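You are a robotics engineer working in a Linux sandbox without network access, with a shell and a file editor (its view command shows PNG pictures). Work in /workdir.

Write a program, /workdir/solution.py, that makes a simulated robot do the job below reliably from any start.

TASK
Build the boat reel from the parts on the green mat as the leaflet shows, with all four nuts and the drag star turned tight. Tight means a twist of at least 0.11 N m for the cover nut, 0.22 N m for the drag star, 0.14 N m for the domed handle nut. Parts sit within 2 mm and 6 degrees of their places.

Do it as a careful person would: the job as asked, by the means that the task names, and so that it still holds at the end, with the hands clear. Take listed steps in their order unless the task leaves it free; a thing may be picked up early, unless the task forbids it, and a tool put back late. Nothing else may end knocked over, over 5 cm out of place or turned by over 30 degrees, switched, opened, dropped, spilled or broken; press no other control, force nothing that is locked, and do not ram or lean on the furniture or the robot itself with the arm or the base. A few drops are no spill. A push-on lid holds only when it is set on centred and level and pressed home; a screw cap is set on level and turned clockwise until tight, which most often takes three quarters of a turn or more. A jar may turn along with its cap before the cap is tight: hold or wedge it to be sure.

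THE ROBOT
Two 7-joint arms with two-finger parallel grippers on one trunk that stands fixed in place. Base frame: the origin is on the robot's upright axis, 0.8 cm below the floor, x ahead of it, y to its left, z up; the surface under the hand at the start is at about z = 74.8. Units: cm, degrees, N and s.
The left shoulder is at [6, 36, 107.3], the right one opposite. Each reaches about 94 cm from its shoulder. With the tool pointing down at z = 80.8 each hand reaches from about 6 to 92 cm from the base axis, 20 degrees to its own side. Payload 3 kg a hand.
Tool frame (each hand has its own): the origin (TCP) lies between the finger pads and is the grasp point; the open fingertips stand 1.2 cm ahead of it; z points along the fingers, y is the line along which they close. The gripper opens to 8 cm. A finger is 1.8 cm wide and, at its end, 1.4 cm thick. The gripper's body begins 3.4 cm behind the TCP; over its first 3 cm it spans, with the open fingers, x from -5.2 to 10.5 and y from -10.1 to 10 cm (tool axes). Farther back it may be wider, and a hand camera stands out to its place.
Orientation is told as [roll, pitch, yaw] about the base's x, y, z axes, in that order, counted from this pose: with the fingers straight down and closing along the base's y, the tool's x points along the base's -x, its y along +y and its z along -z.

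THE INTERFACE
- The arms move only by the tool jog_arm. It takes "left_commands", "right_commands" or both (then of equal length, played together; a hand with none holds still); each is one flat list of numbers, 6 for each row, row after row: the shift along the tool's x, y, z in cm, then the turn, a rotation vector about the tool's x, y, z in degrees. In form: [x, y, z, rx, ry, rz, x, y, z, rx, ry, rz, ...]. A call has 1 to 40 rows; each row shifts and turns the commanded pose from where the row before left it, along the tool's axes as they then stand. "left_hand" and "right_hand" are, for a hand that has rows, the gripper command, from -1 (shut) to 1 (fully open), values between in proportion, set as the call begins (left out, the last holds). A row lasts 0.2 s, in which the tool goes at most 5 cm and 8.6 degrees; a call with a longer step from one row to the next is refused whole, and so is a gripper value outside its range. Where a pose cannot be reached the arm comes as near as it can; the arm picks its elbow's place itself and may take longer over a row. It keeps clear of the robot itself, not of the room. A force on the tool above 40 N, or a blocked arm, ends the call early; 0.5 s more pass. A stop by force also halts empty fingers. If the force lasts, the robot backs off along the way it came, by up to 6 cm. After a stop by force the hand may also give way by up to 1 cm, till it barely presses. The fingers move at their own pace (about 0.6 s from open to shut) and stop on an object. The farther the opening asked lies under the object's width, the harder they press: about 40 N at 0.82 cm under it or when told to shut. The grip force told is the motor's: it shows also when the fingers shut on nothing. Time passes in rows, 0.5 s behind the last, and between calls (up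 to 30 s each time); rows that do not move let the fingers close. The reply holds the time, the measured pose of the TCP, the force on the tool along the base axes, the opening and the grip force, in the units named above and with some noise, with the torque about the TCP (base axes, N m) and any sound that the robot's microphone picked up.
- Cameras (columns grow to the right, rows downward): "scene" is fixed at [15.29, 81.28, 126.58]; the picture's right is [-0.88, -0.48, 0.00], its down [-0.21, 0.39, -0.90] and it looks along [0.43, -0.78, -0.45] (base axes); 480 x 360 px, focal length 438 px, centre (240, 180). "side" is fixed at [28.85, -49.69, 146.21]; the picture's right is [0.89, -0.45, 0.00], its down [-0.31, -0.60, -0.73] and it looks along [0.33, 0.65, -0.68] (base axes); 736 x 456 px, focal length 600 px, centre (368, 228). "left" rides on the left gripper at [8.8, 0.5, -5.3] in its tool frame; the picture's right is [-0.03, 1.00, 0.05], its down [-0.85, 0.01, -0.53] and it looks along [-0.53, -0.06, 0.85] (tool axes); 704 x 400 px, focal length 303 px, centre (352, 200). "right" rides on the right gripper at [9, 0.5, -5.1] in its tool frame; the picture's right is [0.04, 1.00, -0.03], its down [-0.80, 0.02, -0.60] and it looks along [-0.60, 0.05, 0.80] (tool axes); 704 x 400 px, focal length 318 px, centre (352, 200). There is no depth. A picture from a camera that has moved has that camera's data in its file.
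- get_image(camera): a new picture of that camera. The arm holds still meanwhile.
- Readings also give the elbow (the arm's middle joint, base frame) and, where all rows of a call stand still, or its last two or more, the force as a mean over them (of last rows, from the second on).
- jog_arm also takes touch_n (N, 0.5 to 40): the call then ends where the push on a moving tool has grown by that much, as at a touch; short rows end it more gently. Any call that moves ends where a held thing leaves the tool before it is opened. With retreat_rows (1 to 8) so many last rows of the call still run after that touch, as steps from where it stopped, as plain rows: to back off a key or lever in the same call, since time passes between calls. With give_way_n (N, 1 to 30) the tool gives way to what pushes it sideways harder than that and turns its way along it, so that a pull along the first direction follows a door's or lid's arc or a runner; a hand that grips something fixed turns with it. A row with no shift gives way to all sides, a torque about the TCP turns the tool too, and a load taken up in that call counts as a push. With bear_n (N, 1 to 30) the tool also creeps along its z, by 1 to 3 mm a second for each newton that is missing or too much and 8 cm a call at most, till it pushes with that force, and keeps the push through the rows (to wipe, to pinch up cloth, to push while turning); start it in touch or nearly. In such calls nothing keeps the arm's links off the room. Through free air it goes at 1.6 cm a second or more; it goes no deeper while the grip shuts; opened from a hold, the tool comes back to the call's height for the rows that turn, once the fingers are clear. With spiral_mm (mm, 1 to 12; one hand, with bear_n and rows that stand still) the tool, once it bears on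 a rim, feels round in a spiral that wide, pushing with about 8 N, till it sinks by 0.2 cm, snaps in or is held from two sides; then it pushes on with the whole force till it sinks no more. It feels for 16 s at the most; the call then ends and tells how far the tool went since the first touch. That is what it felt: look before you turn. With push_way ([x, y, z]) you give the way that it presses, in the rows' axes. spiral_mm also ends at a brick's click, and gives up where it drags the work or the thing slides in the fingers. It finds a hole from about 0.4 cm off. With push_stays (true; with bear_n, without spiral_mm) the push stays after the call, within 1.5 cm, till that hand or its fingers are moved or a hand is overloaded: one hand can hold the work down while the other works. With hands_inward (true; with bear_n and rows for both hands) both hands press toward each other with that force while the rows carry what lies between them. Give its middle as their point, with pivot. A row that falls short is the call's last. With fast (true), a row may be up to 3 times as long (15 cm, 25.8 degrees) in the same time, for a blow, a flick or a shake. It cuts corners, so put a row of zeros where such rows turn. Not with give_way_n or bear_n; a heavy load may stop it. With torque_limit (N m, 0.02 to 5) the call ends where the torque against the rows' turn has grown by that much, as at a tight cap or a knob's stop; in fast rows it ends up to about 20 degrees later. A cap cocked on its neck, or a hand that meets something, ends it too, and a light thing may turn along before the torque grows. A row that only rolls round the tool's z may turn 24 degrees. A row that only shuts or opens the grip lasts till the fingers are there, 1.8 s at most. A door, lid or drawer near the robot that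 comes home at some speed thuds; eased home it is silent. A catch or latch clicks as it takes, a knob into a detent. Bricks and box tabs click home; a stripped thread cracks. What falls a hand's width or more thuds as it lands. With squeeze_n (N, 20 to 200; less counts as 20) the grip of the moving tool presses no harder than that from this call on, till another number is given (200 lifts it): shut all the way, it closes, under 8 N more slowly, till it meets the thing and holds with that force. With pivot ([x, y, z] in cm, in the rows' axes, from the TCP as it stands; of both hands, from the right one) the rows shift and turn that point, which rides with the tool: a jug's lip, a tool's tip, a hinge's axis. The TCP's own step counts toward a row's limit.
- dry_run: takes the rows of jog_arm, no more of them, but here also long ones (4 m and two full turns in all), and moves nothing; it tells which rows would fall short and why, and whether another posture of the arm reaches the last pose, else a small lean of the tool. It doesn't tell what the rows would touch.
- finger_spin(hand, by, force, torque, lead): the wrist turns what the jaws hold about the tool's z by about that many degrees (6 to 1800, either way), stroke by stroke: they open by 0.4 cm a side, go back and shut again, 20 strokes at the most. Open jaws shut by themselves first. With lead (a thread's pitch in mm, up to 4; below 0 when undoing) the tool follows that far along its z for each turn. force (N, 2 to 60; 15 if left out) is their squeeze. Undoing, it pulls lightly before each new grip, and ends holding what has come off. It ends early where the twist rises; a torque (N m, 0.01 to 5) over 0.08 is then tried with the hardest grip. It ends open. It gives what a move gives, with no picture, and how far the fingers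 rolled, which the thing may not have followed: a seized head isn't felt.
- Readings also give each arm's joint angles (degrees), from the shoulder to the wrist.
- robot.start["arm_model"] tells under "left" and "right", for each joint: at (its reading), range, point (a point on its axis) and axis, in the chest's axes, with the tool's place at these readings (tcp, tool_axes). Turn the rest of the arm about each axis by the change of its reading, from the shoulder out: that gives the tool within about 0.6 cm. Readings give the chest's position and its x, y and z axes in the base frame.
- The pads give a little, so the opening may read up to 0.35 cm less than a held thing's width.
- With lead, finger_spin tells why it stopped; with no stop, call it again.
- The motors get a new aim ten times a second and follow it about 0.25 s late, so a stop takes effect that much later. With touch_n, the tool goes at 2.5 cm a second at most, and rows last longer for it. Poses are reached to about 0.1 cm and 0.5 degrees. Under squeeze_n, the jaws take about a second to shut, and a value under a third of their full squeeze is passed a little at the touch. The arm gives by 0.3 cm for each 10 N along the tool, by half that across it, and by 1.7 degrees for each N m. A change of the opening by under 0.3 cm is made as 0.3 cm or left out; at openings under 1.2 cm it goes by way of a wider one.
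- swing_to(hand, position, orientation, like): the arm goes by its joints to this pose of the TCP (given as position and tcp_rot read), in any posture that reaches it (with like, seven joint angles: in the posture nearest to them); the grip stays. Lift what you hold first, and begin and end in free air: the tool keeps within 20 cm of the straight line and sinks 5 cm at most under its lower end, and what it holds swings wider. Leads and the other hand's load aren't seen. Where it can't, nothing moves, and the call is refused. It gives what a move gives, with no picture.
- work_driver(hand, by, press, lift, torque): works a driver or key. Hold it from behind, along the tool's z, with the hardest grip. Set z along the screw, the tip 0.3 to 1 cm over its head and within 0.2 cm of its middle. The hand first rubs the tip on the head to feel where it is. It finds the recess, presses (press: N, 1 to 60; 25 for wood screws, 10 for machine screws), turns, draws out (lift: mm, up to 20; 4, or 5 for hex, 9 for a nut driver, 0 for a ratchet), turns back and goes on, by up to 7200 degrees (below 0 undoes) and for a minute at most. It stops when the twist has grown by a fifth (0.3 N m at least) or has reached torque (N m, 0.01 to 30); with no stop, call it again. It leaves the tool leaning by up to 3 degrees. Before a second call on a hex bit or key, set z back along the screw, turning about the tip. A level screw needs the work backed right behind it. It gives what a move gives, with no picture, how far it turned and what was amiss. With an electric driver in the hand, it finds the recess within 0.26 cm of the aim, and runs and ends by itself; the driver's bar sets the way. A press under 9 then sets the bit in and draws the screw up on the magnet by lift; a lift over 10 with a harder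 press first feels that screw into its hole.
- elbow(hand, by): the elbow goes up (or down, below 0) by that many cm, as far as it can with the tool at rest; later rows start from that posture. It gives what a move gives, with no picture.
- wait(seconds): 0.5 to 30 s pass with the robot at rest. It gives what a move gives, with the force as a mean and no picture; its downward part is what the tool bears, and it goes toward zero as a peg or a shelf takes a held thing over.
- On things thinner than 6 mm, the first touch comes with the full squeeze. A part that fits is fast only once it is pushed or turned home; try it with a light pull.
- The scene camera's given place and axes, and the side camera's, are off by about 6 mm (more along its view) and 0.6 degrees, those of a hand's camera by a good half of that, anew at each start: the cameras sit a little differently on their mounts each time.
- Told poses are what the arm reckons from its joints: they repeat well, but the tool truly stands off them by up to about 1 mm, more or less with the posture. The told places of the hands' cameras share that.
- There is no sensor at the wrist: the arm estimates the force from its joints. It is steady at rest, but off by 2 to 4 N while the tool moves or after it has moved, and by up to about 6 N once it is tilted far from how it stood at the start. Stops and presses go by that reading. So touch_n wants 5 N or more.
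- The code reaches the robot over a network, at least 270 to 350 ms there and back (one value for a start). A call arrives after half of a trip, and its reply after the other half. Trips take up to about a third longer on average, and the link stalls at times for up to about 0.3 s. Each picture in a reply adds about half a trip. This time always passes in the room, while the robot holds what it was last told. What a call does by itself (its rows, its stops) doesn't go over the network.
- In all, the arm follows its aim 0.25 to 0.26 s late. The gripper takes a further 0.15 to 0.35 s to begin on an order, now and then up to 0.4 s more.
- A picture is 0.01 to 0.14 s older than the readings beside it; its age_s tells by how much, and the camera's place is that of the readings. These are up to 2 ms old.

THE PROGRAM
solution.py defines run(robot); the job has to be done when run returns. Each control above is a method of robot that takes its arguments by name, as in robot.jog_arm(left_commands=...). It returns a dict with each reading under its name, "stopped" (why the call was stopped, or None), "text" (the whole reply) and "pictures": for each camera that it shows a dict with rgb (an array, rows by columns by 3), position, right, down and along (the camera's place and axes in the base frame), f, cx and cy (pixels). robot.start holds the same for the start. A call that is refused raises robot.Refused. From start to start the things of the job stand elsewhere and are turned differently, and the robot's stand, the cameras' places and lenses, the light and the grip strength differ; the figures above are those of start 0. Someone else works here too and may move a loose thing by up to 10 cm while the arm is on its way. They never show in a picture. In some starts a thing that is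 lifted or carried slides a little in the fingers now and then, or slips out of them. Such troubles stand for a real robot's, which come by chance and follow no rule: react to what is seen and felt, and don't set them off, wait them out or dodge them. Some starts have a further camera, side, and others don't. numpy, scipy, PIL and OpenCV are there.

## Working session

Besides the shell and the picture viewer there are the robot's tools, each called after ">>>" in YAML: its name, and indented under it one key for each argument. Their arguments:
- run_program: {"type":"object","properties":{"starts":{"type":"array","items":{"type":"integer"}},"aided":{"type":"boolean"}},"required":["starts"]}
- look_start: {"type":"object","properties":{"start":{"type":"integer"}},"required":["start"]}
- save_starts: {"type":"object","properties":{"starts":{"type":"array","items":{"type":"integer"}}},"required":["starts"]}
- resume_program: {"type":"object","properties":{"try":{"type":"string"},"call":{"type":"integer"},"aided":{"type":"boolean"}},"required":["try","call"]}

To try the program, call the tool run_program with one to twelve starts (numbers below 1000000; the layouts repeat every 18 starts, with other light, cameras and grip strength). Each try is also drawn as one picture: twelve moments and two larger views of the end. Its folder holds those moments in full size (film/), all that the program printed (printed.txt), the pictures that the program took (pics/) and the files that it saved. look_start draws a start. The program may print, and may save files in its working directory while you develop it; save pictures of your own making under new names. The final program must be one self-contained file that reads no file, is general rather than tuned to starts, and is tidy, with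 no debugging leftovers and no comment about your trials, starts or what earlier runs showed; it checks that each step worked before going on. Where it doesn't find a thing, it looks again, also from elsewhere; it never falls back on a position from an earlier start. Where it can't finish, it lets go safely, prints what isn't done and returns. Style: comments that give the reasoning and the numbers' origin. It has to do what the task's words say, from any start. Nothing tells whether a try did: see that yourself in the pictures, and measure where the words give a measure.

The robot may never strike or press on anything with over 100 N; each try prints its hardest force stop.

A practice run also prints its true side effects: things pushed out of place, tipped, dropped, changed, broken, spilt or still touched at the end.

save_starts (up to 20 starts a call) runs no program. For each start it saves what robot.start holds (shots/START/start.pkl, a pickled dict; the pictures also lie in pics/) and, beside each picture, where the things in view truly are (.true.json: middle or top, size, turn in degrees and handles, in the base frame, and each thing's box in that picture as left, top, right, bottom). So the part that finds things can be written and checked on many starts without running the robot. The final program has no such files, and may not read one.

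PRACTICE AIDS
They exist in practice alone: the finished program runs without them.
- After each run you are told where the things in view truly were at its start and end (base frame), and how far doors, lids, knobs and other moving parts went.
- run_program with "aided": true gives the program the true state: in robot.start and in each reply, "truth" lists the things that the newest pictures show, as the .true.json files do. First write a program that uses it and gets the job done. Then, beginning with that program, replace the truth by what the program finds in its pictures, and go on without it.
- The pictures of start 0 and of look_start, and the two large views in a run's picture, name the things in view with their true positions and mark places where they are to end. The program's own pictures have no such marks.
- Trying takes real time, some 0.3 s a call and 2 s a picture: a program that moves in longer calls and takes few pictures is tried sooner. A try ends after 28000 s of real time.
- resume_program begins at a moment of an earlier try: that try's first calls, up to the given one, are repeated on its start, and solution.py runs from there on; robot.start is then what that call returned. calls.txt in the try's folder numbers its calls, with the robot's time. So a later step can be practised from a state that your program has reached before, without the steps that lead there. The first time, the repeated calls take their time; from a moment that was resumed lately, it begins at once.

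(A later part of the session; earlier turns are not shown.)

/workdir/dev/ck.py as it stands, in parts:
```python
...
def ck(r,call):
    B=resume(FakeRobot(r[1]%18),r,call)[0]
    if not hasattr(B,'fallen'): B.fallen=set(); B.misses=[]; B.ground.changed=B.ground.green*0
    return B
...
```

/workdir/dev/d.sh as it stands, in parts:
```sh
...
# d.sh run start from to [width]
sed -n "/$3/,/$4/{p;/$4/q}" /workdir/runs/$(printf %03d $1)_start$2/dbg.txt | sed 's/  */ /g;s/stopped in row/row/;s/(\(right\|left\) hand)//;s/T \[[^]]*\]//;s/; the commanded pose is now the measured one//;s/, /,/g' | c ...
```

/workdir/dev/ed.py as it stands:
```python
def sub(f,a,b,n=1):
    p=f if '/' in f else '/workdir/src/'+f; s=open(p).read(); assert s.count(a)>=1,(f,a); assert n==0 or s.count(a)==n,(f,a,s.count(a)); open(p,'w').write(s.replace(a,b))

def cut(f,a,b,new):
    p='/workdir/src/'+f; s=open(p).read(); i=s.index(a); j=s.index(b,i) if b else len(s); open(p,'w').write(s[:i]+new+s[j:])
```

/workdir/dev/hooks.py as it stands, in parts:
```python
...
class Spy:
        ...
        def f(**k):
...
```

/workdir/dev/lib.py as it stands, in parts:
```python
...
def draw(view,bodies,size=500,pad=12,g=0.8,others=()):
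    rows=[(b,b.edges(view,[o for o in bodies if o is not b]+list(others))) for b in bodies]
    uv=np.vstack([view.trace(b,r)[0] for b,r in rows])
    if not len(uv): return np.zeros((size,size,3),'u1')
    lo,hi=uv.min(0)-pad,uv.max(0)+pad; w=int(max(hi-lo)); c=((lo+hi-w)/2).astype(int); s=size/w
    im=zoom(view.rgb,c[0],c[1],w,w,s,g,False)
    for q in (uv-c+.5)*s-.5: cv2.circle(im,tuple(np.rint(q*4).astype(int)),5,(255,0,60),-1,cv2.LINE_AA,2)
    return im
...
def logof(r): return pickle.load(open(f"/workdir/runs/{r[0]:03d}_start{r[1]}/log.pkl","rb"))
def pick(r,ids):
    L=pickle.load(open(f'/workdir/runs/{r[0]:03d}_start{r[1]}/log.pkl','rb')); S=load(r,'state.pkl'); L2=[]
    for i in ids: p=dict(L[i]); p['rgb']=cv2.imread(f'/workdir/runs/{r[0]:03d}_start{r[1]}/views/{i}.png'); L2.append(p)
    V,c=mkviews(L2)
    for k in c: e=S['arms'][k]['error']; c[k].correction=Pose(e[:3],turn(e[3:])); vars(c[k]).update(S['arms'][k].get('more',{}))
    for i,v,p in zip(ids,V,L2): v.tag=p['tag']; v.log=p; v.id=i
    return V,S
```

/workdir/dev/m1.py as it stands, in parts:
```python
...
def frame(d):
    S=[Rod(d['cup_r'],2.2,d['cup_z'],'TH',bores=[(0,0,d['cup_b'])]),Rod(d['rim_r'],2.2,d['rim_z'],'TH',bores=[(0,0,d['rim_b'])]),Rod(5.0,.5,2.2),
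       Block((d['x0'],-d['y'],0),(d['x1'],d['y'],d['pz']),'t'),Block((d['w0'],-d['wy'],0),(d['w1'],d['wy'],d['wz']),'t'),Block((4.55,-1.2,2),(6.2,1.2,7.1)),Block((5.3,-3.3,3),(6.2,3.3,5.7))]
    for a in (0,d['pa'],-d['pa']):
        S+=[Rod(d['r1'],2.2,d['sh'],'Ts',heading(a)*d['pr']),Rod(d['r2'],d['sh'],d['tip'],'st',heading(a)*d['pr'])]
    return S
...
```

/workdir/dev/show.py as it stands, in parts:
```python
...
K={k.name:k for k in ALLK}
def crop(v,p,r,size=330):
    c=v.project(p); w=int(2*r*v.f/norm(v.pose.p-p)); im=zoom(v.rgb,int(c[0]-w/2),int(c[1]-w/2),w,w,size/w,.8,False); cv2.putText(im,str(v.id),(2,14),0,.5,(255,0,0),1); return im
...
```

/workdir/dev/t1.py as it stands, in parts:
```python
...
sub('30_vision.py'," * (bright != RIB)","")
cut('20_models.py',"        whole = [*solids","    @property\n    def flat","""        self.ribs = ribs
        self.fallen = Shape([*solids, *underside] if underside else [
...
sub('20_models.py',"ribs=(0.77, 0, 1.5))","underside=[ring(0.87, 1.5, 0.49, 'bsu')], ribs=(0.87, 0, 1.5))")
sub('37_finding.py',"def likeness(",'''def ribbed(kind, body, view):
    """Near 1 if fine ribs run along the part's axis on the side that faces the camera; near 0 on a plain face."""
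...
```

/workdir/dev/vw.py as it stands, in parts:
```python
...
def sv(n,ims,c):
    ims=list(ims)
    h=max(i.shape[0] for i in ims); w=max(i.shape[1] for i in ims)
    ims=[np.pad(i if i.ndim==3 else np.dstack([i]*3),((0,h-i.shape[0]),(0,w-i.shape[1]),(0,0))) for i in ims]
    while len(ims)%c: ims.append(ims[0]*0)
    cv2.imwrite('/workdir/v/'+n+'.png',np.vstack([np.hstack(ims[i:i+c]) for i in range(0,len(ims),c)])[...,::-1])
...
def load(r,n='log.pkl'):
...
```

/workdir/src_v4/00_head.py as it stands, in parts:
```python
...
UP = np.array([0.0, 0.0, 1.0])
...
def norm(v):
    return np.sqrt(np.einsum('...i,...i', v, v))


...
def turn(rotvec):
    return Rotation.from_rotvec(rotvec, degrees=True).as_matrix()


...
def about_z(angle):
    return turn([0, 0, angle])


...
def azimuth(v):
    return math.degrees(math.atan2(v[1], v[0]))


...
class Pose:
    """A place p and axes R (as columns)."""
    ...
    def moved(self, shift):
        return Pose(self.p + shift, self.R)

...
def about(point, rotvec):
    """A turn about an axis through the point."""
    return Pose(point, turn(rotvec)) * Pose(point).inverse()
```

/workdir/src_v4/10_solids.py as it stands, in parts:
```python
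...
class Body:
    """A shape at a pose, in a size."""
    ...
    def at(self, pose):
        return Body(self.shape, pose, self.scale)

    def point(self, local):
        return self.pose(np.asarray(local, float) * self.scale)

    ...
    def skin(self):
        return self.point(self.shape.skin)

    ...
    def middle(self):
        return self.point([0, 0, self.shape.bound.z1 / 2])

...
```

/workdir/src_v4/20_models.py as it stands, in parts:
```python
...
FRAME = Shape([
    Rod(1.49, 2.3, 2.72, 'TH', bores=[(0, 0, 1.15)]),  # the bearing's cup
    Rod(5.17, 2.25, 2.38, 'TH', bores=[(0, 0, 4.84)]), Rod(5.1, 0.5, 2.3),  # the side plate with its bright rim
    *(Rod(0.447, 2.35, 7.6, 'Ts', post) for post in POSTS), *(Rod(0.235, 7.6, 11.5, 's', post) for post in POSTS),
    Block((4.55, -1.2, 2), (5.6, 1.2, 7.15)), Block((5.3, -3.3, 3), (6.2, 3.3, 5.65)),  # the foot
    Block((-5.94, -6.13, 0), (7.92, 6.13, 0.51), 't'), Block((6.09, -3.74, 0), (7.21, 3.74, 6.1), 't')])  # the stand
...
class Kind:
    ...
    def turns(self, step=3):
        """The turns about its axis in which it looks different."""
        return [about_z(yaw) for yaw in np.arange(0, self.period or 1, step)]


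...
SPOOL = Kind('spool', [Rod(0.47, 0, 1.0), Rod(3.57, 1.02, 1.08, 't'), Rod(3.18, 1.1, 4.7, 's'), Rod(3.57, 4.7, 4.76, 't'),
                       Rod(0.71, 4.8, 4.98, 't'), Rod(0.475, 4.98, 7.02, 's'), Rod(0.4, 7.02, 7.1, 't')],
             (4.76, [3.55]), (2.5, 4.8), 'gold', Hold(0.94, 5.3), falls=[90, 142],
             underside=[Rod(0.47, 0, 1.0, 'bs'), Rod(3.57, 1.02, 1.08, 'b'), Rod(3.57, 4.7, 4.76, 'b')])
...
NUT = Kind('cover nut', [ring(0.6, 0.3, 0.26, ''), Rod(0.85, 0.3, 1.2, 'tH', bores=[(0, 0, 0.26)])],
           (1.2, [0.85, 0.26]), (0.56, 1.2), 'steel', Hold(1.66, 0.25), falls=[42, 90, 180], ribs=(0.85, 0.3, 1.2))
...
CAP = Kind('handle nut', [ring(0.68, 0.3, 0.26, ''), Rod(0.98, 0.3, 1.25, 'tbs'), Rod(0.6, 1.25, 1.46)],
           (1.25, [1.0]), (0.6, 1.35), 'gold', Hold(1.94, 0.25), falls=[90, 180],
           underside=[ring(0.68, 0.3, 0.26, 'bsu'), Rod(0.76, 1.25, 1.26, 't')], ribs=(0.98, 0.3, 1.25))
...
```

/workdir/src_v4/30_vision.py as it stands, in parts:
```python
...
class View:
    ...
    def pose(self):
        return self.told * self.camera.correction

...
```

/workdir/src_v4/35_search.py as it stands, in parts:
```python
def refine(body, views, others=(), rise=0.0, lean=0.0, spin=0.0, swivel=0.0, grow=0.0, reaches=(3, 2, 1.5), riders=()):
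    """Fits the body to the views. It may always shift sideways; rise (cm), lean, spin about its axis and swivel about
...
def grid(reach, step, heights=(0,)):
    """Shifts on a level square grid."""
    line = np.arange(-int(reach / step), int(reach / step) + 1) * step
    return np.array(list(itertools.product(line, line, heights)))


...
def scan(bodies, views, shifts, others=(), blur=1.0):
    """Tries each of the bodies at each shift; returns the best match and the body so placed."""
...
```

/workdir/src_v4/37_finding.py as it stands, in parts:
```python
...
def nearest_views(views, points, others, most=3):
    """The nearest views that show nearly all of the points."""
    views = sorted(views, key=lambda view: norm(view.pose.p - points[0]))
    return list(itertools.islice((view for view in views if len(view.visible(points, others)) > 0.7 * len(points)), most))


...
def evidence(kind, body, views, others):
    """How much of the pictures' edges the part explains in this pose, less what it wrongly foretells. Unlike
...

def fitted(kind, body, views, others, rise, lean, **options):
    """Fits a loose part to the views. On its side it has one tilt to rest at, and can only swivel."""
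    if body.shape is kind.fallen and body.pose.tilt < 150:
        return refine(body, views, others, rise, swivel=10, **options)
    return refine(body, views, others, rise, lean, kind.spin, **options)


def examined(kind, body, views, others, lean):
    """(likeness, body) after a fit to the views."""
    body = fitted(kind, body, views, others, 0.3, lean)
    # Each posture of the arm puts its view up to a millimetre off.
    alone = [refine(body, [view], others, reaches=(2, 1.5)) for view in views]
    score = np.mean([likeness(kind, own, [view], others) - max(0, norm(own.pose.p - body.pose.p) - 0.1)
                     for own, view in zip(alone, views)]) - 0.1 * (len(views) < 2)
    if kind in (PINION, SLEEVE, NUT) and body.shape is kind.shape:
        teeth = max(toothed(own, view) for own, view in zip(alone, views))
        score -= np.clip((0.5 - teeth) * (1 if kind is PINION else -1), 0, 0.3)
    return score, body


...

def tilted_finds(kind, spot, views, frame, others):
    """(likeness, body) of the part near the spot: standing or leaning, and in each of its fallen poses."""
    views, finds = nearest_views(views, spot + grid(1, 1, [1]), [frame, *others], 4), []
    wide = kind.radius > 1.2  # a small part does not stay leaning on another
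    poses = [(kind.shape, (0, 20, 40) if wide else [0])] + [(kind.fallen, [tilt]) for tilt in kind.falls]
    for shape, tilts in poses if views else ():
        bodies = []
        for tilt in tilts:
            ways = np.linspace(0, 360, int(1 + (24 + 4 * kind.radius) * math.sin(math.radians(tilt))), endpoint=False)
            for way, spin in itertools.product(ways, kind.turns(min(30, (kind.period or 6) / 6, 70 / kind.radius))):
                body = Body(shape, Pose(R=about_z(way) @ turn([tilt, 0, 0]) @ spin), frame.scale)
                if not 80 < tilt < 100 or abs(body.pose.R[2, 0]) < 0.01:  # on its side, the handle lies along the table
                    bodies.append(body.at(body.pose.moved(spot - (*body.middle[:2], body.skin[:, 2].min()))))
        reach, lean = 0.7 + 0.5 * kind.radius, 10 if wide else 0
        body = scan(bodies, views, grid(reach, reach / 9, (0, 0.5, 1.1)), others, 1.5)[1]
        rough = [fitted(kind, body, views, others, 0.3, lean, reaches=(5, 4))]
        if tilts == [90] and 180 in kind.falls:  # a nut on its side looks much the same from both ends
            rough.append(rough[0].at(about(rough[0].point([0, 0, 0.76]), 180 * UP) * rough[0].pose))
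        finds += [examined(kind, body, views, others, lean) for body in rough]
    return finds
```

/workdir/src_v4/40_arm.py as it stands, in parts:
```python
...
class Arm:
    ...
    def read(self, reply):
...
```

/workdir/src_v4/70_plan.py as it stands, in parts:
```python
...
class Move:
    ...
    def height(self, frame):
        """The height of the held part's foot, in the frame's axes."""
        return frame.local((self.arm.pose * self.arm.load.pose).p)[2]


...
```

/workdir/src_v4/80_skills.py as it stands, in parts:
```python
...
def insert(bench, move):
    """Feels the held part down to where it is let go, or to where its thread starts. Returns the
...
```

```bash
cd /workdir/dev; grep -n "passed its limit\|blocked\|leant" ../runs/032_start1*/dbg.txt | sed 's/  */ /g;s/T \[[^]]*\]//' | cut -c1-300 | head; cat ck.py lib.py show.py; for s in 112 115 117 119 121; do echo "--- $s"; tac ../runs/032_start$s/dbg.txt | sed '/^DROPPED/q' | tac | grep -E "^(MOVE|FAILED|DROPPED|  lies|CHECK|  cand)" | sed 's/  */ /g;s/\(CHECKPOINT [0-9]* [0-9]*\).*/\1/' | cut -c1-200 | head -9; done
```

```text
../runs/032_start118/dbg.txt:319: [299] r {'right_hand': -1.0} [60.56, -10.68, 75.75] [-0.1, 5.9, 89.6] F [1.7, -1.2, 1.0]  w 2.99 31.5 stopped in row 2 (right hand): the force on the tool passed its limit at 40 N (the readings are from after the stop); the commanded pose is now the measured one
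../runs/032_start123/dbg.txt:1431: [1321] l [71.71, 4.25, 90.78] [-3.8, 30.0, -161.2] F [-7.7, 5.9, -1.5]  w 4.6 0.2 stopped in row 2 (left hand): the force on the tool passed its limit at 47 N (the readings are from after the stop); the commanded pose is now the measured one
from show import *
exec(open('/workdir/dev/hooks.py').read())
def say(*a): print(*a)
_d1=debug
def debug(w,*a):
    if w=='found': print('found',a[0].name,'%.2f'%a[1],a[2].middle,'t%d'%a[2].pose.tilt)
    if w=='candidates': _d1(w,*a)
def ck(r,call):
    B=resume(FakeRobot(r[1]%18),r,call)[0]
    if not hasattr(B,'fallen'): B.fallen=set(); B.misses=[]; B.ground.changed=B.ground.green*0
    return B
import lib; lib.debug=debug
import glob,sys
for f in sorted(glob.glob('/workdir/src/*.py')): exec(compile(open(f).read(),f,'exec'))
from vw import sv,zoom,load
def mkviews(L,cams=None):
    cams={} if cams is None else cams
    out=[]
    for p in L:
        if p['arm'] not in cams: cams[p['arm']]=Camera(Pose(p['p'],p['R']).inverse()*told_pose(p))
        out.append(View(p,cams[p['arm']],p['w']))
    return out,cams
def draw(view,bodies,size=500,pad=12,g=0.8,others=()):
    rows=[(b,b.edges(view,[o for o in bodies if o is not b]+list(others))) for b in bodies]
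    uv=np.vstack([view.trace(b,r)[0] for b,r in rows])
    if not len(uv): return np.zeros((size,size,3),'u1')
    lo,hi=uv.min(0)-pad,uv.max(0)+pad; w=int(max(hi-lo)); c=((lo+hi-w)/2).astype(int); s=size/w
    im=zoom(view.rgb,c[0],c[1],w,w,s,g,False)
    for q in (uv-c+.5)*s-.5: cv2.circle(im,tuple(np.rint(q*4).astype(int)),5,(255,0,60),-1,cv2.LINE_AA,2)
    return im
def adjust_shape(scene, spread, reaches=(3,2.5,2,1.5,1.5,1.5)):
    spread = np.asarray(spread, float); x=np.zeros(len(spread))
    def allrows(v,b): return np.vstack([e for s in b.shape for e in s.edges(b.local(v.pose.p))])
    for reach in reaches:
        found=[]
        for v,b,others in scene(x):
            rows=allrows(v,b); P=b.point(rows[:,:3]); m=v.shows(P)
            for o in (b,*others): m&=~o.hides(P,v.pose.p)
            uv,n=v.trace(b,rows[m]); found.append((m,n,*v.nearest_edges(uv,n,rows[m,6],reach),rows))
        def across(y):
            o=[]
            for (v,b,_),f in zip(scene(y),found):
                r=allrows(v,b); r=r if len(r)==len(f[0]) else f[4]
                o.append((v.project(b.point(r[f[0],:3]))*f[1]).sum(1))
            return np.concatenate(o)
        here=across(x); J=np.array([(across(x+1e-5*e)-here)/1e-5 for e in np.eye(len(x))]).T
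        off=np.concatenate([f[2] for f in found]); st=np.concatenate([f[3] for f in found]); step=np.zeros(len(x))
        for width in np.geomspace(reach,max(.4,reach/5),6):
            w=st/(1+((off-J@step)/width)**2)**2/.25; N=J.T@(J*w[:,None])+np.diag(spread**-2.)
            step=np.linalg.solve(N,J.T@(w*off)-x/spread**2)
        x=x+step
    return x,np.linalg.inv(N)
def measure(name,fn,D,p,yaw,s,views,sp=.1,freez=1e-4):
    K=list(D)
    def body(x): return Body(fn({k:D[k]+v for k,v in zip(K,x[4:])}),Pose(np.array(p)+x[:3],about_z(yaw+x[3])),s)
    b=body(np.zeros(4+len(K))); views=[v for v in views if len(b.edges(v))>15]
    x,C=adjust_shape(lambda x:(lambda b:[(v,b,()) for v in views])(body(x)),[1,1,freez,3]+[2 if k.startswith('a_') else sp for k in K])
    b=body(x); print(name,len(views),b.pose.p,round(b.pose.yaw,2),'match %.2f'%match(b,views),{k:round(float(D[k]+v),3) for k,v in zip(K,x[4:])})
    views.sort(key=lambda v:-len(b.edges(v))/norm(v.pose.p-b.pose.p)**2)
    return b,views
def runviews(r):
    L=load(r); S=load(r,'state.pkl'); V,c=mkviews(L)
    for k in c: e=S['arms'][k]['error']; c[k].correction=Pose(e[:3],turn(e[3:])); vars(c[k]).update(S['arms'][k].get('more',{}))
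    for i,(v,p) in enumerate(zip(V,L)): v.tag=p['tag']; v.log=p; v.id=i
    return V,S
TNAME={'bearing':'bearing','spool':'spool','bridge':'gear bridge','ratchet wheel':'ratchet','pinion':'pinion gear','drive gear':'brass drive gear','drag disc':'carbon','pressure plate':'pressure','gear cover':'gear cover','cover nut':'cover nut','spacer sleeve':'sleeve','drag star':'drag star','handle':'twin grip','handle nut':'domed'}
ALLK=[BEARING,SPOOL,BRIDGE,RATCHET,PINION,GEAR,DISC,PLATE,COVER,NUT,SLEEVE,STAR,HANDLE,CAP]
SURVEYS=[(16,s) for s in range(18,27)]+[(9,9),(9,13),(9,2),(9,6)]
class FakeRobot:
    Refused=Exception
    def __init__(s,n):
        import tr; s.start=tr.start(n)
def bench_of(r):
    V,S=runviews(r); B=Bench(FakeRobot(r[1] if r[1]<36 else r[1]%18))
    for a in B.arms:
        W=[v for v in V if v.log['arm']==a.name]; a.camera=W[0].camera; f=S['arms'][a.name]['frame']; B.frame=a.frame=Body(FRAME,Pose(*f[:2]),f[2]); a.cal=W[1:6]
    return B,V,S
def true_bodies(T,s,dz=.06):
    return [(k,Body(k.shape,Pose([*t['centre'][:2],t['foot_top_z'][0]+dz],about_z(t['yaw']+(90 if k in (BRIDGE,COVER) else 0))),s),t) for k in ALLK for t in T if TNAME[k.name] in t['name']]
import pickle
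def logof(r): return pickle.load(open(f"/workdir/runs/{r[0]:03d}_start{r[1]}/log.pkl","rb"))
def pick(r,ids):
    L=pickle.load(open(f'/workdir/runs/{r[0]:03d}_start{r[1]}/log.pkl','rb')); S=load(r,'state.pkl'); L2=[]
    for i in ids: p=dict(L[i]); p['rgb']=cv2.imread(f'/workdir/runs/{r[0]:03d}_start{r[1]}/views/{i}.png'); L2.append(p)
    V,c=mkviews(L2)
    for k in c: e=S['arms'][k]['error']; c[k].correction=Pose(e[:3],turn(e[3:])); vars(c[k]).update(S['arms'][k].get('more',{}))
    for i,v,p in zip(ids,V,L2): v.tag=p['tag']; v.log=p; v.id=i
    return V,S
from lib import *
import sys
K={k.name:k for k in ALLK}
def crop(v,p,r,size=330):
    c=v.project(p); w=int(2*r*v.f/norm(v.pose.p-p)); im=zoom(v.rgb,int(c[0]-w/2),int(c[1]-w/2),w,w,size/w,.8,False); cv2.putText(im,str(v.id),(2,14),0,.5,(255,0,0),1); return im
def fits(v): return [Body(K[n].shape,Pose(p,R),s) for w,n,p,R,s in v.log.get('fit',[]) if w!='found']
def frame_of(S,v): f=S['arms'][v.log['arm']]['frame']; return Body(FRAME,Pose(*f[:2]),f[2])
if __name__=='__main__':
    V,S=runviews(eval(sys.argv[1])); ids=eval(sys.argv[2])
    if len(sys.argv)>3: a=eval(sys.argv[3]); sv('a',[crop(V[i],frame_of(S,V[i]).point(a[:3]),a[3]) for i in ids],4)
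    else: sv('a',[draw(V[i],fits(V[i])[-1:],330) if fits(V[i]) else crop(V[i],V[i].tool.p,4) for i in ids],4)
--- 112
DROPPED cover nut 419 h17 r3 [-2.1 -8.3 0.8] t48
FAILED it slipped out of the fingers
CHECKPOINT 9 422
 cand cover nut 0.80 [61.1 13. ] t42 lo-0.1; 0.80 [61.1 13. ] t42 lo-0.1; 0.58 [51.4 2.5] t42 lo0.1; 0.57 [51.2 2.4] t180 lo0.2; 0.54 [51.3 2.4] t89 lo0.1;
 lies cover nut [148, 149, 150] 7 0.35 t0 lo-0.1; 60 0.69 t42 lo-0.0; 8 0.25 t89 lo0.0; -1 0.22 t89 lo0.0; -1 0.28 t180 lo0.1; err [0.06 0.2 0.29] t48
FAILED it cannot be set on its foot
CHECKPOINT 9 434
 cand cover nut 0.77 [61.1 13.1] t42 lo0.0; 0.77 [61.1 13.1] t42 lo-0.0; 0.77 [61.1 13.1] t41 lo-0.0; 0.64 [52.1 25.9] t42 lo-1.2; 0.57 [52.2 25.6] t180 lo-0.4;
 lies cover nut [154, 155, 156] 17 0.31 t0 lo-0.0; 57 0.68 t42 lo0.0; 8 0.29 t89 lo0.1; -6 0.24 t89 lo0.1; 1 0.33 t180 lo-0.0; err [0.05 0.18 0.36] t48
--- 115
DROPPED pinion 208 h18 r0 [-1.9 2.1 8.9] t90
FAILED it slipped out of the fingers
CHECKPOINT 4 211
 cand pinion 0.50 [46.8 -2. ] t89 lo-0.4; 0.36 [74.7 9.9] t89 lo0.6; 0.36 [63.1 16.8] t0 lo-0.6; 0.35 [63. 16.2] t89 lo0.3; 0.35 [52.2 -7. ] t89 lo-0.4;
 cand pinion 0.22 [74. 10.6] t89 lo0.1; 0.14 [63.8 19.2] t1 lo7.5; 0.10 [63.8 19. ] t89 lo6.5; 0.08 [79.9 -0.8] t89 lo0.1; 0.07 [74.7 10.5] t0 lo-0.3;
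 cand pinion 0.52 [63. 16.6] t89 lo0.7; 0.38 [74.7 10.6] t0 lo-0.6; 0.27 [74.3 10.8] t89 lo-0.5; 0.27 [62.4 16.8] t89 lo0.3; 0.22 [64.9 18.4] t0 lo1.9;
 cand pinion 0.53 [63.1 17. ] t89 lo-0.5; 0.40 [74.6 9.9] t89 lo0.2; 0.33 [74.7 10.6] t0 lo-0.5; 0.30 [74.7 10.6] t0 lo-0.5; 0.27 [74.5 10.1] t89 lo-0.2;
 cand pinion 0.22 [72. -3.7] t89 lo0.3; 0.20 [60. -2.] t89 lo-0.1; 0.16 [60.3 -2.7] t89 lo0.9; -0.00 [72.7 5.8] t1 lo-0.1; -0.13 [59.8 -3. ] t2 lo-0.1;
FAILED it was not found
--- 117
DROPPED spool 135 h16 r6 [ 4.6 -7.8 4.3] t62
FAILED it slipped out of the fingers
CHECKPOINT 1 138
 cand spool 0.39 [ 65.8 -19.8] t141 lo0.1; 0.39 [ 65.5 -20.5] t41 lo0.1; 0.35 [ 65.3 -20.7] t40 lo-0.1; 0.32 [ 65.5 -19.8] t141 lo-0.2; 0.25 [ 65.5 -20. ] t0 lo-0.1;
 cand pressure plate 0.22 [40. 12.7] t166 lo0.9; 0.16 [39.7 13.5] t40 lo1.0; 0.10 [ 79.9 -18.9] t39 lo0.5; 0.05 [ 67.7 -29.4] t176 lo1.4; 0.04 [39.5 12.8] t1 lo0.9;
 cand spool 0.35 [ 65.5 -19.8] t141 lo0.5; 0.35 [ 65.5 -19.9] t141 lo0.5; 0.34 [ 65.5 -19.8] t141 lo0.5; 0.33 [ 65.3 -20.6] t41 lo0.0; 0.32 [ 65.3 -20.6] t41 lo0.5;
 cand pressure plate 0.76 [57. -6.8] t21 lo-0.1; 0.76 [57. -6.8] t21 lo-0.0; 0.51 [57.2 -6.6] t159 lo-0.5; 0.47 [57.3 -7.4] t8 lo0.9; 0.41 [57.4 -7.4] t165 lo0.5;
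 cand spool 0.36 [ 65.5 -20.2] t141 lo0.6; 0.33 [ 65.2 -21. ] t42 lo-0.2; 0.33 [ 65.4 -20.3] t141 lo-0.0; 0.22 [ 65.9 -20.7] t2 lo1.1; 0.20 [ 65. -21.8] t1 lo0.1;
FAILED it was not found
--- 119
DROPPED handle 1126 h13 r8 [-8. 0.2 0.8] t85
FAILED it slipped out of the fingers
CHECKPOINT 14 1129
 cand handle 0.59 [57.8 22.7] t85 lo-0.1; 0.22 [57.4 22.6] t49 lo-0.2; 0.14 [56.4 22.5] t3 lo-0.2; 0.08 [75.3 35.8] t1 lo0.1; 0.08 [57.2 21.7] t1 lo-0.0;
 cand handle 0.33 [64.7 12.2] t41 lo11.0; 0.18 [57.1 21.2] t3 lo9.7; 0.14 [79.1 15.8] t85 lo-0.9; 0.14 [64.6 11.4] t0 lo9.8; 0.14 [64.2 18.8] t3 lo-0.3;
 cand handle 0.28 [63.8 18.9] t3 lo-0.5; 0.20 [65.9 18.7] t2 lo0.3; 0.19 [66.6 19.9] t85 lo-0.4; 0.19 [64.5 18.9] t3 lo-0.3; 0.18 [66.7 19.8] t85 lo-0.1;
 cand handle 0.15 [64.7 54.3] t85 lo-0.3; 0.06 [63.4 54.6] t85 lo9.8; 0.05 [62.7 54.2] t13 lo0.6; 0.01 [61.7 56.1] t2 lo9.7; -0.12 [62.4 55.7] t37 lo9.2;
FAILED it was not found
CHECKPOINT 14 1171
--- 121
DROPPED pinion 293 h18 r0 [-2.2 -2.6 8.9] t90
FAILED it slipped out of the fingers
CHECKPOINT 4 296
 cand pinion 0.42 [67.3 -8.6] t89 lo-0.2; 0.40 [68.9 -1.5] t89 lo0.2; 0.38 [60.4 14.2] t89 lo1.0; 0.33 [60.5 14.1] t89 lo-0.4; 0.15 [60.6 14.1] t0 lo-0.0;
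 cand pinion 0.27 [60.1 12.8] t89 lo6.9; 0.22 [ 66.5 -10.5] t89 lo7.7; 0.21 [ 66.3 -10.5] t0 lo7.8; 0.19 [71.1 -4.3] t89 lo8.3; 0.18 [66.7 -9.8] t0 lo4.4;
 cand pinion 0.47 [70.1 0.5] t89 lo-0.2; 0.40 [69.3 1.3] t0 lo-0.2; 0.36 [60.5 14.2] t89 lo-0.5; 0.34 [67.8 15.9] t89 lo0.6; 0.27 [55.7 -8.6] t89 lo1.1;
 lies pinion [115, 116, 117] 69 0.41 t0 lo0.1; 10 0.28 t89 lo-0.0; err [-4.1 -7.36 -7.9 ] t90
MOVE cover nut ('right', 'cost 1.0 tilt 0 rake 0.0 yaw 180 stroke 0')
FAILED no hand can get at it
```

```bash
cd /workdir/dev && cat > ends.py <<'E'
from show import *
import sys
# nearest views of the true place of the lost part
out=[]
for r,name,call in eval(sys.argv[1]):
    L=logof(r); i0=next(i for i,l in enumerate(L) if l['call']>call)
    S=load(r,'state.pkl'); f=S['arms']['left']['frame']
    loc=[l for l in open(f'/workdir/runs/{r[0]:03d}_start{r[1]}/dbg.txt') if l.startswith('DROPPED') and f' {call} ' in l][0].split('[')[1].split(']')[0].split()
    p=Body(FRAME,Pose(*f[:2]),f[2]).point(np.array(loc,float))
    ids=sorted(range(i0,min(i0+14,len(L))),key=lambda i:norm((np.array(L[i]['position'])-p)[:2]))[:2]
    V,S=pick(r,ids); out+=[crop(v,p,6,300) for v in V]
sv('a',out,4)
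E
python3 ends.py "[((32,112),'',419),((32,115),'',208),((32,117),'',135),((32,119),'',1126),((32,121),'',293),((32,122),'',207)]"; sed -n '/DROPPED handle 1307/,/CHECKPOINT 15/p' ../runs/032_start123/dbg.txt | sed 's/  */ /g;s/T \[[^]]*\]//' | cut -c1-170; tac ../runs/032_start116/dbg.txt | sed '/^DROPPED/q' | tac | grep -E "^(MOVE|FAILED|DROPPED|  lies|CHECK)" | sed 's/  */ /g;s/\(CHECKPOINT [0-9]* [0-9]*\).*/\1/' | cut -c1-200 | head -30
```

```text
DROPPED handle 1307 h20 r2 [-2.7 -0. 15.1] t0
FAILED it slipped out of the fingers
 [1309] r {'right_hand': -0.42} [75.19, -2.67, 95.04] [0.1, 0.2, 104.5] F [-0.2, 2.8, 1.5]  w 2.31 0.0 
 [1310] r [75.16, -2.65, 99.06] [0.1, 0.1, 104.5] F [0.1, 3.0, -0.2]  w 2.31 0.0 
CHECKPOINT 14 1310 5247s cpu 974s 296MB
 [1311] r [63.54, -1.33, 89.85] [0.1, 32.0, 163.5] F [-1.5, -0.5, 1.1]  w 2.31 0.0 
 [1313] r [72.94, -10.9, 90.74] [0.0, 21.8, -159.4] F [0.6, 1.9, 1.5]  w 2.31 0.0 
 [1315] r [40.4, -60.28, 109.03] [0.0, 0.3, -34.7] F [1.4, 3.1, 1.7]  w 2.31 0.0 
 [1316] l [72.9, 5.92, 89.68] [0.1, 22.2, 156.0] F [2.2, 0.3, -1.8]  w 4.75 0.0 
 cand handle 0.25 [74.9 2.9] t2 lo0.3; 0.23 [75.6 25.3] t42 lo2.4; 0.20 [74.8 -1.7] t0 lo9.9; 0.15 [76.9 -1.9] t2 lo9.9; 0.14 [76. -0.6] t30 lo-0.0;
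 [1318] l [72.25, 4.24, 90.65] [-1.6, 31.1, -159.4] F [-30.5, 13.0, -7.2]  w 4.31 0.2 
 [1321] l [71.71, 4.25, 90.78] [-3.8, 30.0, -161.2] F [-7.7, 5.9, -1.5]  w 4.6 0.2 stopped in row 2 (left hand): the force on the tool passed its limit at 47 N (the readi
 [1322] l [40.05, 59.87, 108.1] [-0.7, -0.3, 35.8] F [1.8, 0.8, 0.3]  w 4.44 0.0 
 [1323] r [71.41, -6.15, 92.56] [-0.1, 32.0, -61.5] F [3.4, 4.7, 3.6]  w 2.31 0.0 
 [1325] r [78.86, -14.38, 92.49] [-0.3, 32.1, -69.8] F [3.0, 4.4, 1.7]  w 2.31 0.0 
 placed 376 handle 0.25 rise 0.21 lean 1.0 err [ 0.05 -0.04 0.07] t0
 placed 377 handle 0.71 rise -0.00 lean 1.8 err [ 0.11 -0.05 -0.26] t0
 placed 378 handle 0.54 rise 0.11 lean 3.1 err [ 0.1 -0.05 -0.12] t0
CHECKPOINT 15 1326 5335s cpu 1009s 296MB
DROPPED spool 218 h19 r7 [-12. -29.3 3.5] t90
FAILED it slipped out of the fingers
CHECKPOINT 1 221
 lies spool [77, 78, 79] -27 0.18 t19 lo-0.2; 197 0.66 t89 lo-0.0; -10 0.26 t141 lo-0.0; err [-1.32 0.54 1.36] t90
MOVE spool ('left', 'cost 4.1 tilt -23 rake 0.0 yaw 332 stroke 0')
FAILED it is not where it was seen before
CHECKPOINT 1 246
 lies spool [97, 98, 99] -55 0.12 t21 lo-0.1; 247 0.62 t89 lo-0.1; -27 0.21 t142 lo-0.1; err [-1.35 0.47 1.43] t90
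MOVE spool ('left', 'cost 3.9 tilt -23 rake 0.0 yaw 308 stroke 0')
 lies spool [119, 120, 121] 235 0.70 t0 lo1.5; -36 0.16 t89 lo-0.1; 16 0.36 t141 lo1.0; err [-0.04 0.03 1.48] t180
MOVE spool ('left', 'cost 0.7 tilt 0 rake 0.0 yaw 237 stroke 0')
FAILED it does not go into its place
CHECKPOINT 1 397
 lies spool [131, 132, 133] 265 0.68 t0 lo1.5; -41 0.15 t89 lo1.1; -7 0.28 t141 lo1.2; err [ 0.02 -0.01 1.51] t180
MOVE spool ('left', 'cost 0.8 tilt 0 rake 0.0 yaw 237 stroke 0')
FAILED it does not go into its place
CHECKPOINT 1 463
 lies spool [143, 144, 145] 294 0.71 t37 lo0.0; -39 0.15 t89 lo-0.0; 308 0.78 t141 lo0.0; err [-0.02 0.02 2.87] t142
MOVE spool ('left', 'cost -6.7 tilt 30 rake 0.0 yaw 149 stroke 0')
 lies spool [154, 155, 156] -11 0.19 t18 lo-0.2; 162 0.58 t89 lo-0.0; -3 0.23 t141 lo0.0; err [0. 0.04 1.4 ] t90
MOVE spool ('left', 'cost 5.3 tilt 47 rake 0.0 yaw -66 stroke 0')
FAILED the fingers did not close on it
CHECKPOINT 1 507
 lies spool [174, 175, 176] -13 0.18 t17 lo-0.2; 174 0.59 t89 lo-0.0; -2 0.23 t141 lo0.1; err [0.06 0.03 1.4 ] t90
MOVE spool ('left', 'cost 5.3 tilt 47 rake 0.0 yaw -87 stroke 0')
FAILED the hand met something on the way down to it
```

View /workdir/v/a.png

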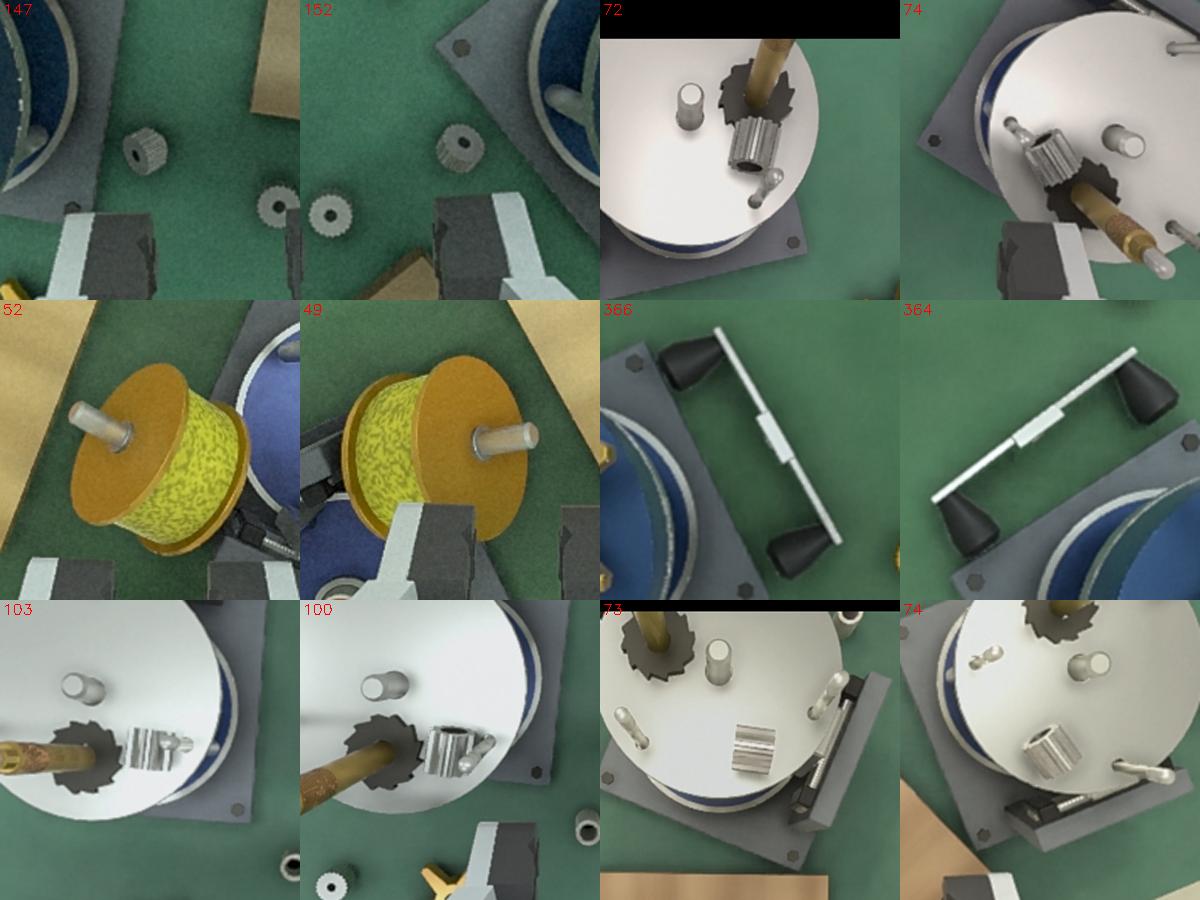

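```bash
cd /workdir/dev && cat > lies.py <<'E'
import glob,re,sys
import numpy as np
R={}
for f in sorted(glob.glob('../runs/%s_*/dbg.txt'%sys.argv[1])):
    for l in open(f):
        if l.startswith('  lies') and 'err' in l:
            F=[(int(a),float(b),int(c)) for a,b,c in re.findall(r'(-?\d+) (-?[\d.]+) t(\d+) lo',l)]
            e=np.array(l.split('err [')[1].split(']')[0].split(),float); tt=int(l.split(' t')[-1]); b=max(F)
            k=l[7:].split(' [')[0]; ok=np.hypot(*e[:2])<1.6
            sym=k in('pinion','spacer sleeve','bearing'); d=min(abs(b[2]-tt),abs(180-b[2]-tt) if sym else 999)
            R.setdefault((k,ok),[]).append('%.2f%s'%(b[1],'' if d<15 or not ok else '(t%d/%d)'%(b[2],tt)))
for k in sorted(R): print(k,*sorted(R[k]))
E
python3 lies.py 032; sed -n '/CHECKPOINT 1 221/,/CHECKPOINT 1 246/p' ../runs/032_start116/dbg.txt | tail -12 | sed 's/  */ /g;s/T \[[^]]*\]//' | cut -c1-170;  sed -n '/tilt 47 rake 0.0 yaw -66/,/CHECKPOINT/p;/tilt 47 rake 0.0 yaw -87/,/FAILED/p' ../runs/032_start116/dbg.txt | sed 's/  */ /g;s/T \[[^]]*\]//' | cut -c1-190; sed -n '/^class Shape/,$p' ../src/10_solids.py
```

```text
('bearing', np.True_) 0.62 0.62 0.63 0.66 0.79 0.85 0.90 0.92 0.92 0.93 0.93 0.94 0.94 0.94
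('cover nut', np.False_) 0.68
('cover nut', np.True_) 0.53 0.55 0.57 0.61 0.66 0.68 0.68 0.69 0.70 0.70 0.71 0.72 0.73 0.74 0.74 0.76 0.76 0.77 0.78 0.78 0.79 0.80 0.80 0.81(t0/180) 0.84 0.85 0.85 0.86 0.86 0.86 0.86 0.86 0.86 0.87 0.87 0.88 0.88 0.88 0.89 0.89
('drag star', np.True_) 0.70 0.71 0.73 0.73 0.74 0.74
('handle', np.True_) 0.80 0.81 0.82
('handle nut', np.False_) 0.44
('handle nut', np.True_) 0.69 0.69 0.76 0.78 0.78 0.81
('pinion', np.False_) -0.06 -0.17 -0.41 0.12 0.13 0.17 0.24 0.24 0.26 0.27 0.27 0.30 0.41
('pinion', np.True_) 0.57 0.60 0.61 0.62 0.65 0.65 0.65 0.85 0.92
('pressure plate', np.True_) 0.68 0.79 0.80 0.82 0.85 0.87
('ratchet wheel', np.True_) 0.73 0.77 0.78 0.81 0.82 0.83 0.84 0.85 0.86
('spacer sleeve', np.False_) 0.84
('spacer sleeve', np.True_) 0.62 0.67 0.69 0.79 0.86 0.87 0.88(t0/160) 0.89
('spool', np.True_) 0.37(t141/58) 0.39(t141/62) 0.41(t141/58) 0.58 0.59 0.62 0.66 0.68(t0/180) 0.70(t0/180) 0.75 0.78 0.79 0.82 0.82 0.83 0.83 0.84
 [237] r [40.36, -60.05, 107.63] [0.0, 0.4, -34.8] F [-0.7, 0.7, -0.5]  w 1.69 0.1 
 [238] l [59.83, -18.32, 86.4] [0.1, -23.1, -21.4] F [0.9, 0.3, 1.2]  w 3.0 0.0 
 [239] l {'left_hand': -0.44} [59.84, -18.31, 86.42] [0.1, -23.1, -21.4] F [1.1, 0.4, 1.5]  w 2.2 0.1 
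 sighted 80 spool 0.72 [ 65.71 -20.54 77.06] t90 err [-1.24 0.52 1.36] t90
 [241] l {'touch_n': 6} [60.15, -18.42, 79.87] [0.1, -23.1, -21.4] F [0.3, 0.6, 0.4]  w 2.2 0.1 
 sighted 81 spool 0.24 [ 65.78 -20.54 76.97] t90 err [-1.18 0.79 1.36] t90
 [243] l {'touch_n': 6} [60.15, -18.41, 77.43] [0.1, -23.1, -20.9] F [-0.6, -0.3, 1.1]  w 2.2 0.0 
 sighted 82 spool 0.12 [ 65.77 -20.54 76.97] t90 err [-1.19 0.79 1.37] t90
FAILED it is not where it was seen before
 [245] l {'left_hand': -0.45} [60.15, -18.41, 77.43] [0.1, -23.1, -20.9] F [-0.7, -0.1, 0.9]  w 2.2 0.0 
 [246] l [60.16, -18.36, 81.4] [-0.3, -22.9, -20.2] F [0.5, -0.6, 1.1]  w 2.2 0.1 
CHECKPOINT 1 246 1162s cpu 188s 295MB
MOVE spool ('left', 'cost 5.3 tilt 47 rake 0.0 yaw -66 stroke 0')
 [498] l [53.56, 17.08, 86.45] [-0.2, 46.9, -130.1] F [-0.3, -1.0, 1.5]  w 3.27 0.1 
 [499] l {'left_hand': -0.44} [53.55, 17.09, 86.45] [-0.2, 46.9, -130.1] F [-0.5, -0.8, 1.4]  w 2.26 0.0 
 sighted 157 spool 0.65 [57.29 21.57 77.01] t90 err [-0.04 -0.01 1.4 ] t90
 [501] l {'touch_n': 6} [53.42, 16.93, 79.92] [-0.2, 46.9, -130.1] F [0.0, -0.9, 0.8]  w 2.26 0.2 
 sighted 158 spool 0.60 [57.28 21.55 76.81] t90 err [-0.06 -0.03 1.2 ] t90
 [503] l {'touch_n': 6} [53.41, 16.93, 77.16] [-0.2, 46.9, -130.1] F [-0.5, -1.9, 1.2]  w 2.26 0.1 
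 sighted 159 spool 0.55 [57.28 21.51 76.89] t90 err [-0.06 -0.06 1.28] t90
 [505] l {'left_hand': -1.0} [53.42, 16.93, 77.17] [-0.3, 46.9, -129.6] F [0.0, -1.7, 1.1]  w 1.27 31.3 
FAILED the fingers did not close on it
 [506] l {'left_hand': -0.57} [53.42, 16.93, 77.17] [-0.3, 46.9, -129.6] F [0.3, -2.1, 1.1]  w 1.77 0.1 
 [507] l [53.36, 16.93, 81.13] [-0.3, 46.8, -129.7] F [0.7, -1.9, 0.0]  w 1.77 0.0 
CHECKPOINT 1 507 2241s cpu 328s 295MB
MOVE spool ('left', 'cost 5.3 tilt 47 rake 0.0 yaw -87 stroke 0')
 [545] l [53.6, 17.14, 86.41] [-0.6, 46.8, -130.4] F [0.0, -1.8, 1.7]  w 1.77 0.0 
 [546] l {'left_hand': -0.44} [53.59, 17.14, 86.42] [-0.6, 46.8, -130.4] F [0.1, -1.7, 1.8]  w 2.26 0.1 
 sighted 177 spool 0.62 [57.36 21.66 77.01] t90 err [ 0.02 -0.02 1.4 ] t90
 [548] l {'touch_n': 6} [53.49, 17.05, 80.38] [0.3, 47.1, -129.6] F [-1.0, -1.7, 0.5]  w 2.26 0.1 stopped in row 8 (left hand): TOUCH
FAILED the hand met something on the way down to it
class Shape(list):
    """A list of solids, with points on its skin and the upright cylinder that bounds it."""

    def __init__(self, solids):
        super().__init__(solids)
        self.skin = np.vstack([solid.surface(0.5) for solid in solids])
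        self.bound = Rod(norm(self.skin[:, :2]).max() + 0.01, self.skin[:, 2].min(), self.skin[:, 2].max())


class Body:
    """A shape at a pose, in a size."""

    def __init__(self, shape, pose, scale=1.0):
        self.shape, self.pose, self.scale = shape, pose, scale

    def at(self, pose):
        return Body(self.shape, pose, self.scale)

    def point(self, local):
        return self.pose(np.asarray(local, float) * self.scale)

    def local(self, points):
        return (np.asarray(points) - self.pose.p) @ self.pose.R / self.scale

    def hides(self, points, eye):
        points, eye = self.local(points), self.local(eye)
        hidden = self.shape.bound.hides(points, eye)
        return np.any([solid.hides(points, eye) for solid in self.shape], axis=0) if hidden.any() else hidden

    @property
    def skin(self):
        return self.point(self.shape.skin)

    @property
    def middle(self):
        return self.point([0, 0, self.shape.bound.z1 / 2])

    def gap(self, points):
        """The least distance to the points, below 0 inside; FAR at the most."""
        top = self.pose.p[2] + self.shape.bound.z1 + self.shape.bound.r * norm(self.pose.R[2, :2])
        points = self.local(points[points[:, 2] < top + FAR])
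        points = points[self.shape.bound.distance(points) < FAR]
        return min(FAR, *(solid.distance(points).min() * self.scale for solid in self.shape)) if len(points) else FAR

    def edges(self, view, others=()):
        """The edge samples, in the body's own axes, that the view can see."""
        eye = view.pose.p
        rows = np.vstack([edge for solid in self.shape for edge in solid.edges(self.local(eye))])
        rows = rows[view.shows(self.point(rows[:, :3]))]
        for body in (self, *others):
            rows = rows[~body.hides(self.point(rows[:, :3]), eye)]
        return rows
```

```bash
cd /workdir/dev && cat ed.py && cat > e40.py <<'E'
from ed import *
# ---- finding
cut('37_finding','def fitted(','def examined(','''def fitted(kind, body, views, others, rise, lean, **options):
    """Fits a loose part to the views. A small one on its side has one tilt to rest at, and can only swivel."""
    if body.shape is kind.fallen and body.pose.tilt < 150 and kind.small:
        return refine(body, views, others, rise, swivel=10, **options)
    return refine(body, views, others, rise, lean, kind.spin, **options)


''')
s=open('../src/37_finding.py').read()
s=s[:s.index('def tilted_finds(')]+'''def resting(kind, shape, tilts, spot, scale):
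    """The part at these tilts, turned every way, with its lowest point at the spot's height."""
    bodies = []
    for tilt in tilts:
        ways = np.linspace(0, 360, int(1 + (24 + 4 * kind.radius) * math.sin(math.radians(tilt))), endpoint=False)
        for way, spin in itertools.product(ways, kind.turns(min(30, (kind.period or 6) / 6, 70 / kind.radius))):
            body = Body(shape, Pose(R=about_z(way) @ turn([tilt, 0, 0]) @ spin), scale)
            if not 80 < tilt < 100 or abs(body.pose.R[2, 0]) < 0.01:  # on its side, the handle lies along the table
                bodies.append(body.at(body.pose.moved(spot - (*body.middle[:2], body.skin[:, 2].min()))))
    return bodies


def tilted_finds(kind, spot, views, frame, others, thorough=False):
    """(likeness, body) of the part near the spot: standing or leaning, and in each of its fallen poses. A thorough
    search also tries the poses in between, in which a wide part may be propped up by something."""
    views, finds = nearest_views(views, spot + grid(1, 1, [1]), [frame, *others], 4), []
    poses = [(kind.shape, [0] if kind.small else (0, 20, 40))] + [(kind.fallen, [tilt]) for tilt in kind.falls]
    if thorough and kind.falls and not kind.small:
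        poses += [(kind.fallen, tilts) for tilts in [(140, 160, 180)] + [(60, 75), (105, 120)] * (not kind.flat)]
    for shape, tilts in poses if views else ():
        reach, lean = 0.7 + 0.5 * kind.radius, 0 if kind.small else 10
        body = scan(resting(kind, shape, tilts, spot, frame.scale), views, grid(reach, reach / 9, (0, 0.5, 1.1)), others, 1.5)[1]
        rough = [fitted(kind, body, views, others, 0.3, lean, reaches=(5, 4))]
        if kind in (SPOOL, NUT, CAP) and 50 < tilts[0] < 130:  # on their sides, these look much the same from both ends
            rough.append(rough[0].at(rough[0].pose * about(kind.waist * frame.scale * UP, [180, 0, 0])))
        finds += [examined(kind, body, views, others, lean) for body in rough]
    return finds


'''
open('../src/37_finding.py','w').write(s)
sub('20_models','''    @property
    def flat(self):''','''    @property
    def small(self):
        """Whether it is too small to stay leaning on another thing."""
        return self.radius < 1.2

    @property
    def waist(self):
        """The height of the middle of its widest piece."""
        return self.shape.skin[norm(self.shape.skin[:, :2]) > 0.95 * self.radius, 2].mean()

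    @property
    def flat(self):''')
E
python3 e40.py; cat > t_lie.py <<'E'
from ck import *
import time
out=[]
for r,call,name,ids,spot in eval(sys.argv[1]):
    B=ck(r,call); k=K[name]; part=next(p for p in B.parts if p.kind is k and not p.done); V,S=pick(r,ids); t=time.time()
    spot=np.array([*spot[:2],B.level+spot[2]]); O=B.bodies([part])
    F=tilted_finds(k,spot,V,B.frame,O,True)
    W=[(max(s,0)**.3*evidence(k,b,V,O),s,b) for s,b in F]
    print(r,name,'%.0fs'%(time.time()-t),*['%d %.2f t%d a%d lo%.1f;'%(e,s,b.pose.tilt,azimuth(b.pose.R[:,2]),b.skin[:,2].min()-B.level) for e,s,b in W])
    b=max(W,key=lambda f:f[0])[2]; out+=[draw(v,[b],300,others=O) for v in V[:2]]
sv('a',out,4)
E
grep -n "lies spool" ../runs/032_start117/dbg.txt | cut -c1-60|head -3; python3 - <<'E'
import sys; sys.path.insert(0,'/workdir/dev')
from lib import *
for r,c in (((31,110),771),((32,117),138),((32,119),1129)):
    L=logof(r); print(r,[(i,l['call']) for i,l in enumerate(L) if c<l['call']<c+9])
E
```

```text
def sub(f,a,b,n=1):
    p=f if '/' in f else '/workdir/src/'+f; s=open(p).read(); assert s.count(a)>=1,(f,a); assert n==0 or s.count(a)==n,(f,a,s.count(a)); open(p,'w').write(s.replace(a,b))

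def cut(f,a,b,new):
    p='/workdir/src/'+f; s=open(p).read(); i=s.index(a); j=s.index(b,i) if b else len(s); open(p,'w').write(s[:i]+new+s[j:])
237:  lies spool [84, 85, 86] 3 0.24 t23 lo0.2; -26 0.13 t89
252:  lies spool [89, 90, 91] 27 0.31 t38 lo0.5; -13 0.26 t8
310:  lies spool [113, 114, 115] 32 0.32 t38 lo0.6; -26 0.14
(31, 110) [(223, 774), (224, 776), (225, 778)]
(32, 117) [(47, 140), (48, 142), (49, 144), (50, 146)]
(32, 119) [(362, 1131), (363, 1133), (364, 1135), (365, 1137)]Traceback (most recent call last):
  File "/workdir/dev/e40.py", line 3, in <module>
    cut('37_finding','def fitted(','def examined(','''def fitted(kind, body, views, others, rise, lean, **options):
    ~~~^^^^^^^^^^^^^^^^^^^^^^^^^^^^^^^^^^^^^^^^^^^^^^^^^^^^^^^^^^^^^^^^^^^^^^^^^^^^^^^^^^^^^^^^^^^^^^^^^^^^^^^^^^^^
        """Fits a loose part to the views. A small one on its side has one tilt to rest at, and can only swivel."""
        ^^^^^^^^^^^^^^^^^^^^^^^^^^^^^^^^^^^^^^^^^^^^^^^^^^^^^^^^^^^^^^^^^^^^^^^^^^^^^^^^^^^^^^^^^^^^^^^^^^^^^^^^^^^
    ...<4 lines>...
    
    
    ''')
    ^^^^
  File "/workdir/dev/ed.py", line 5, in cut
    p='/workdir/src/'+f; s=open(p).read(); i=s.index(a); j=s.index(b,i) if b else len(s); open(p,'w').write(s[:i]+new+s[j:])
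                           ~~~~^^^
FileNotFoundError: [Errno 2] No such file or directory: '/workdir/src/37_finding'
```

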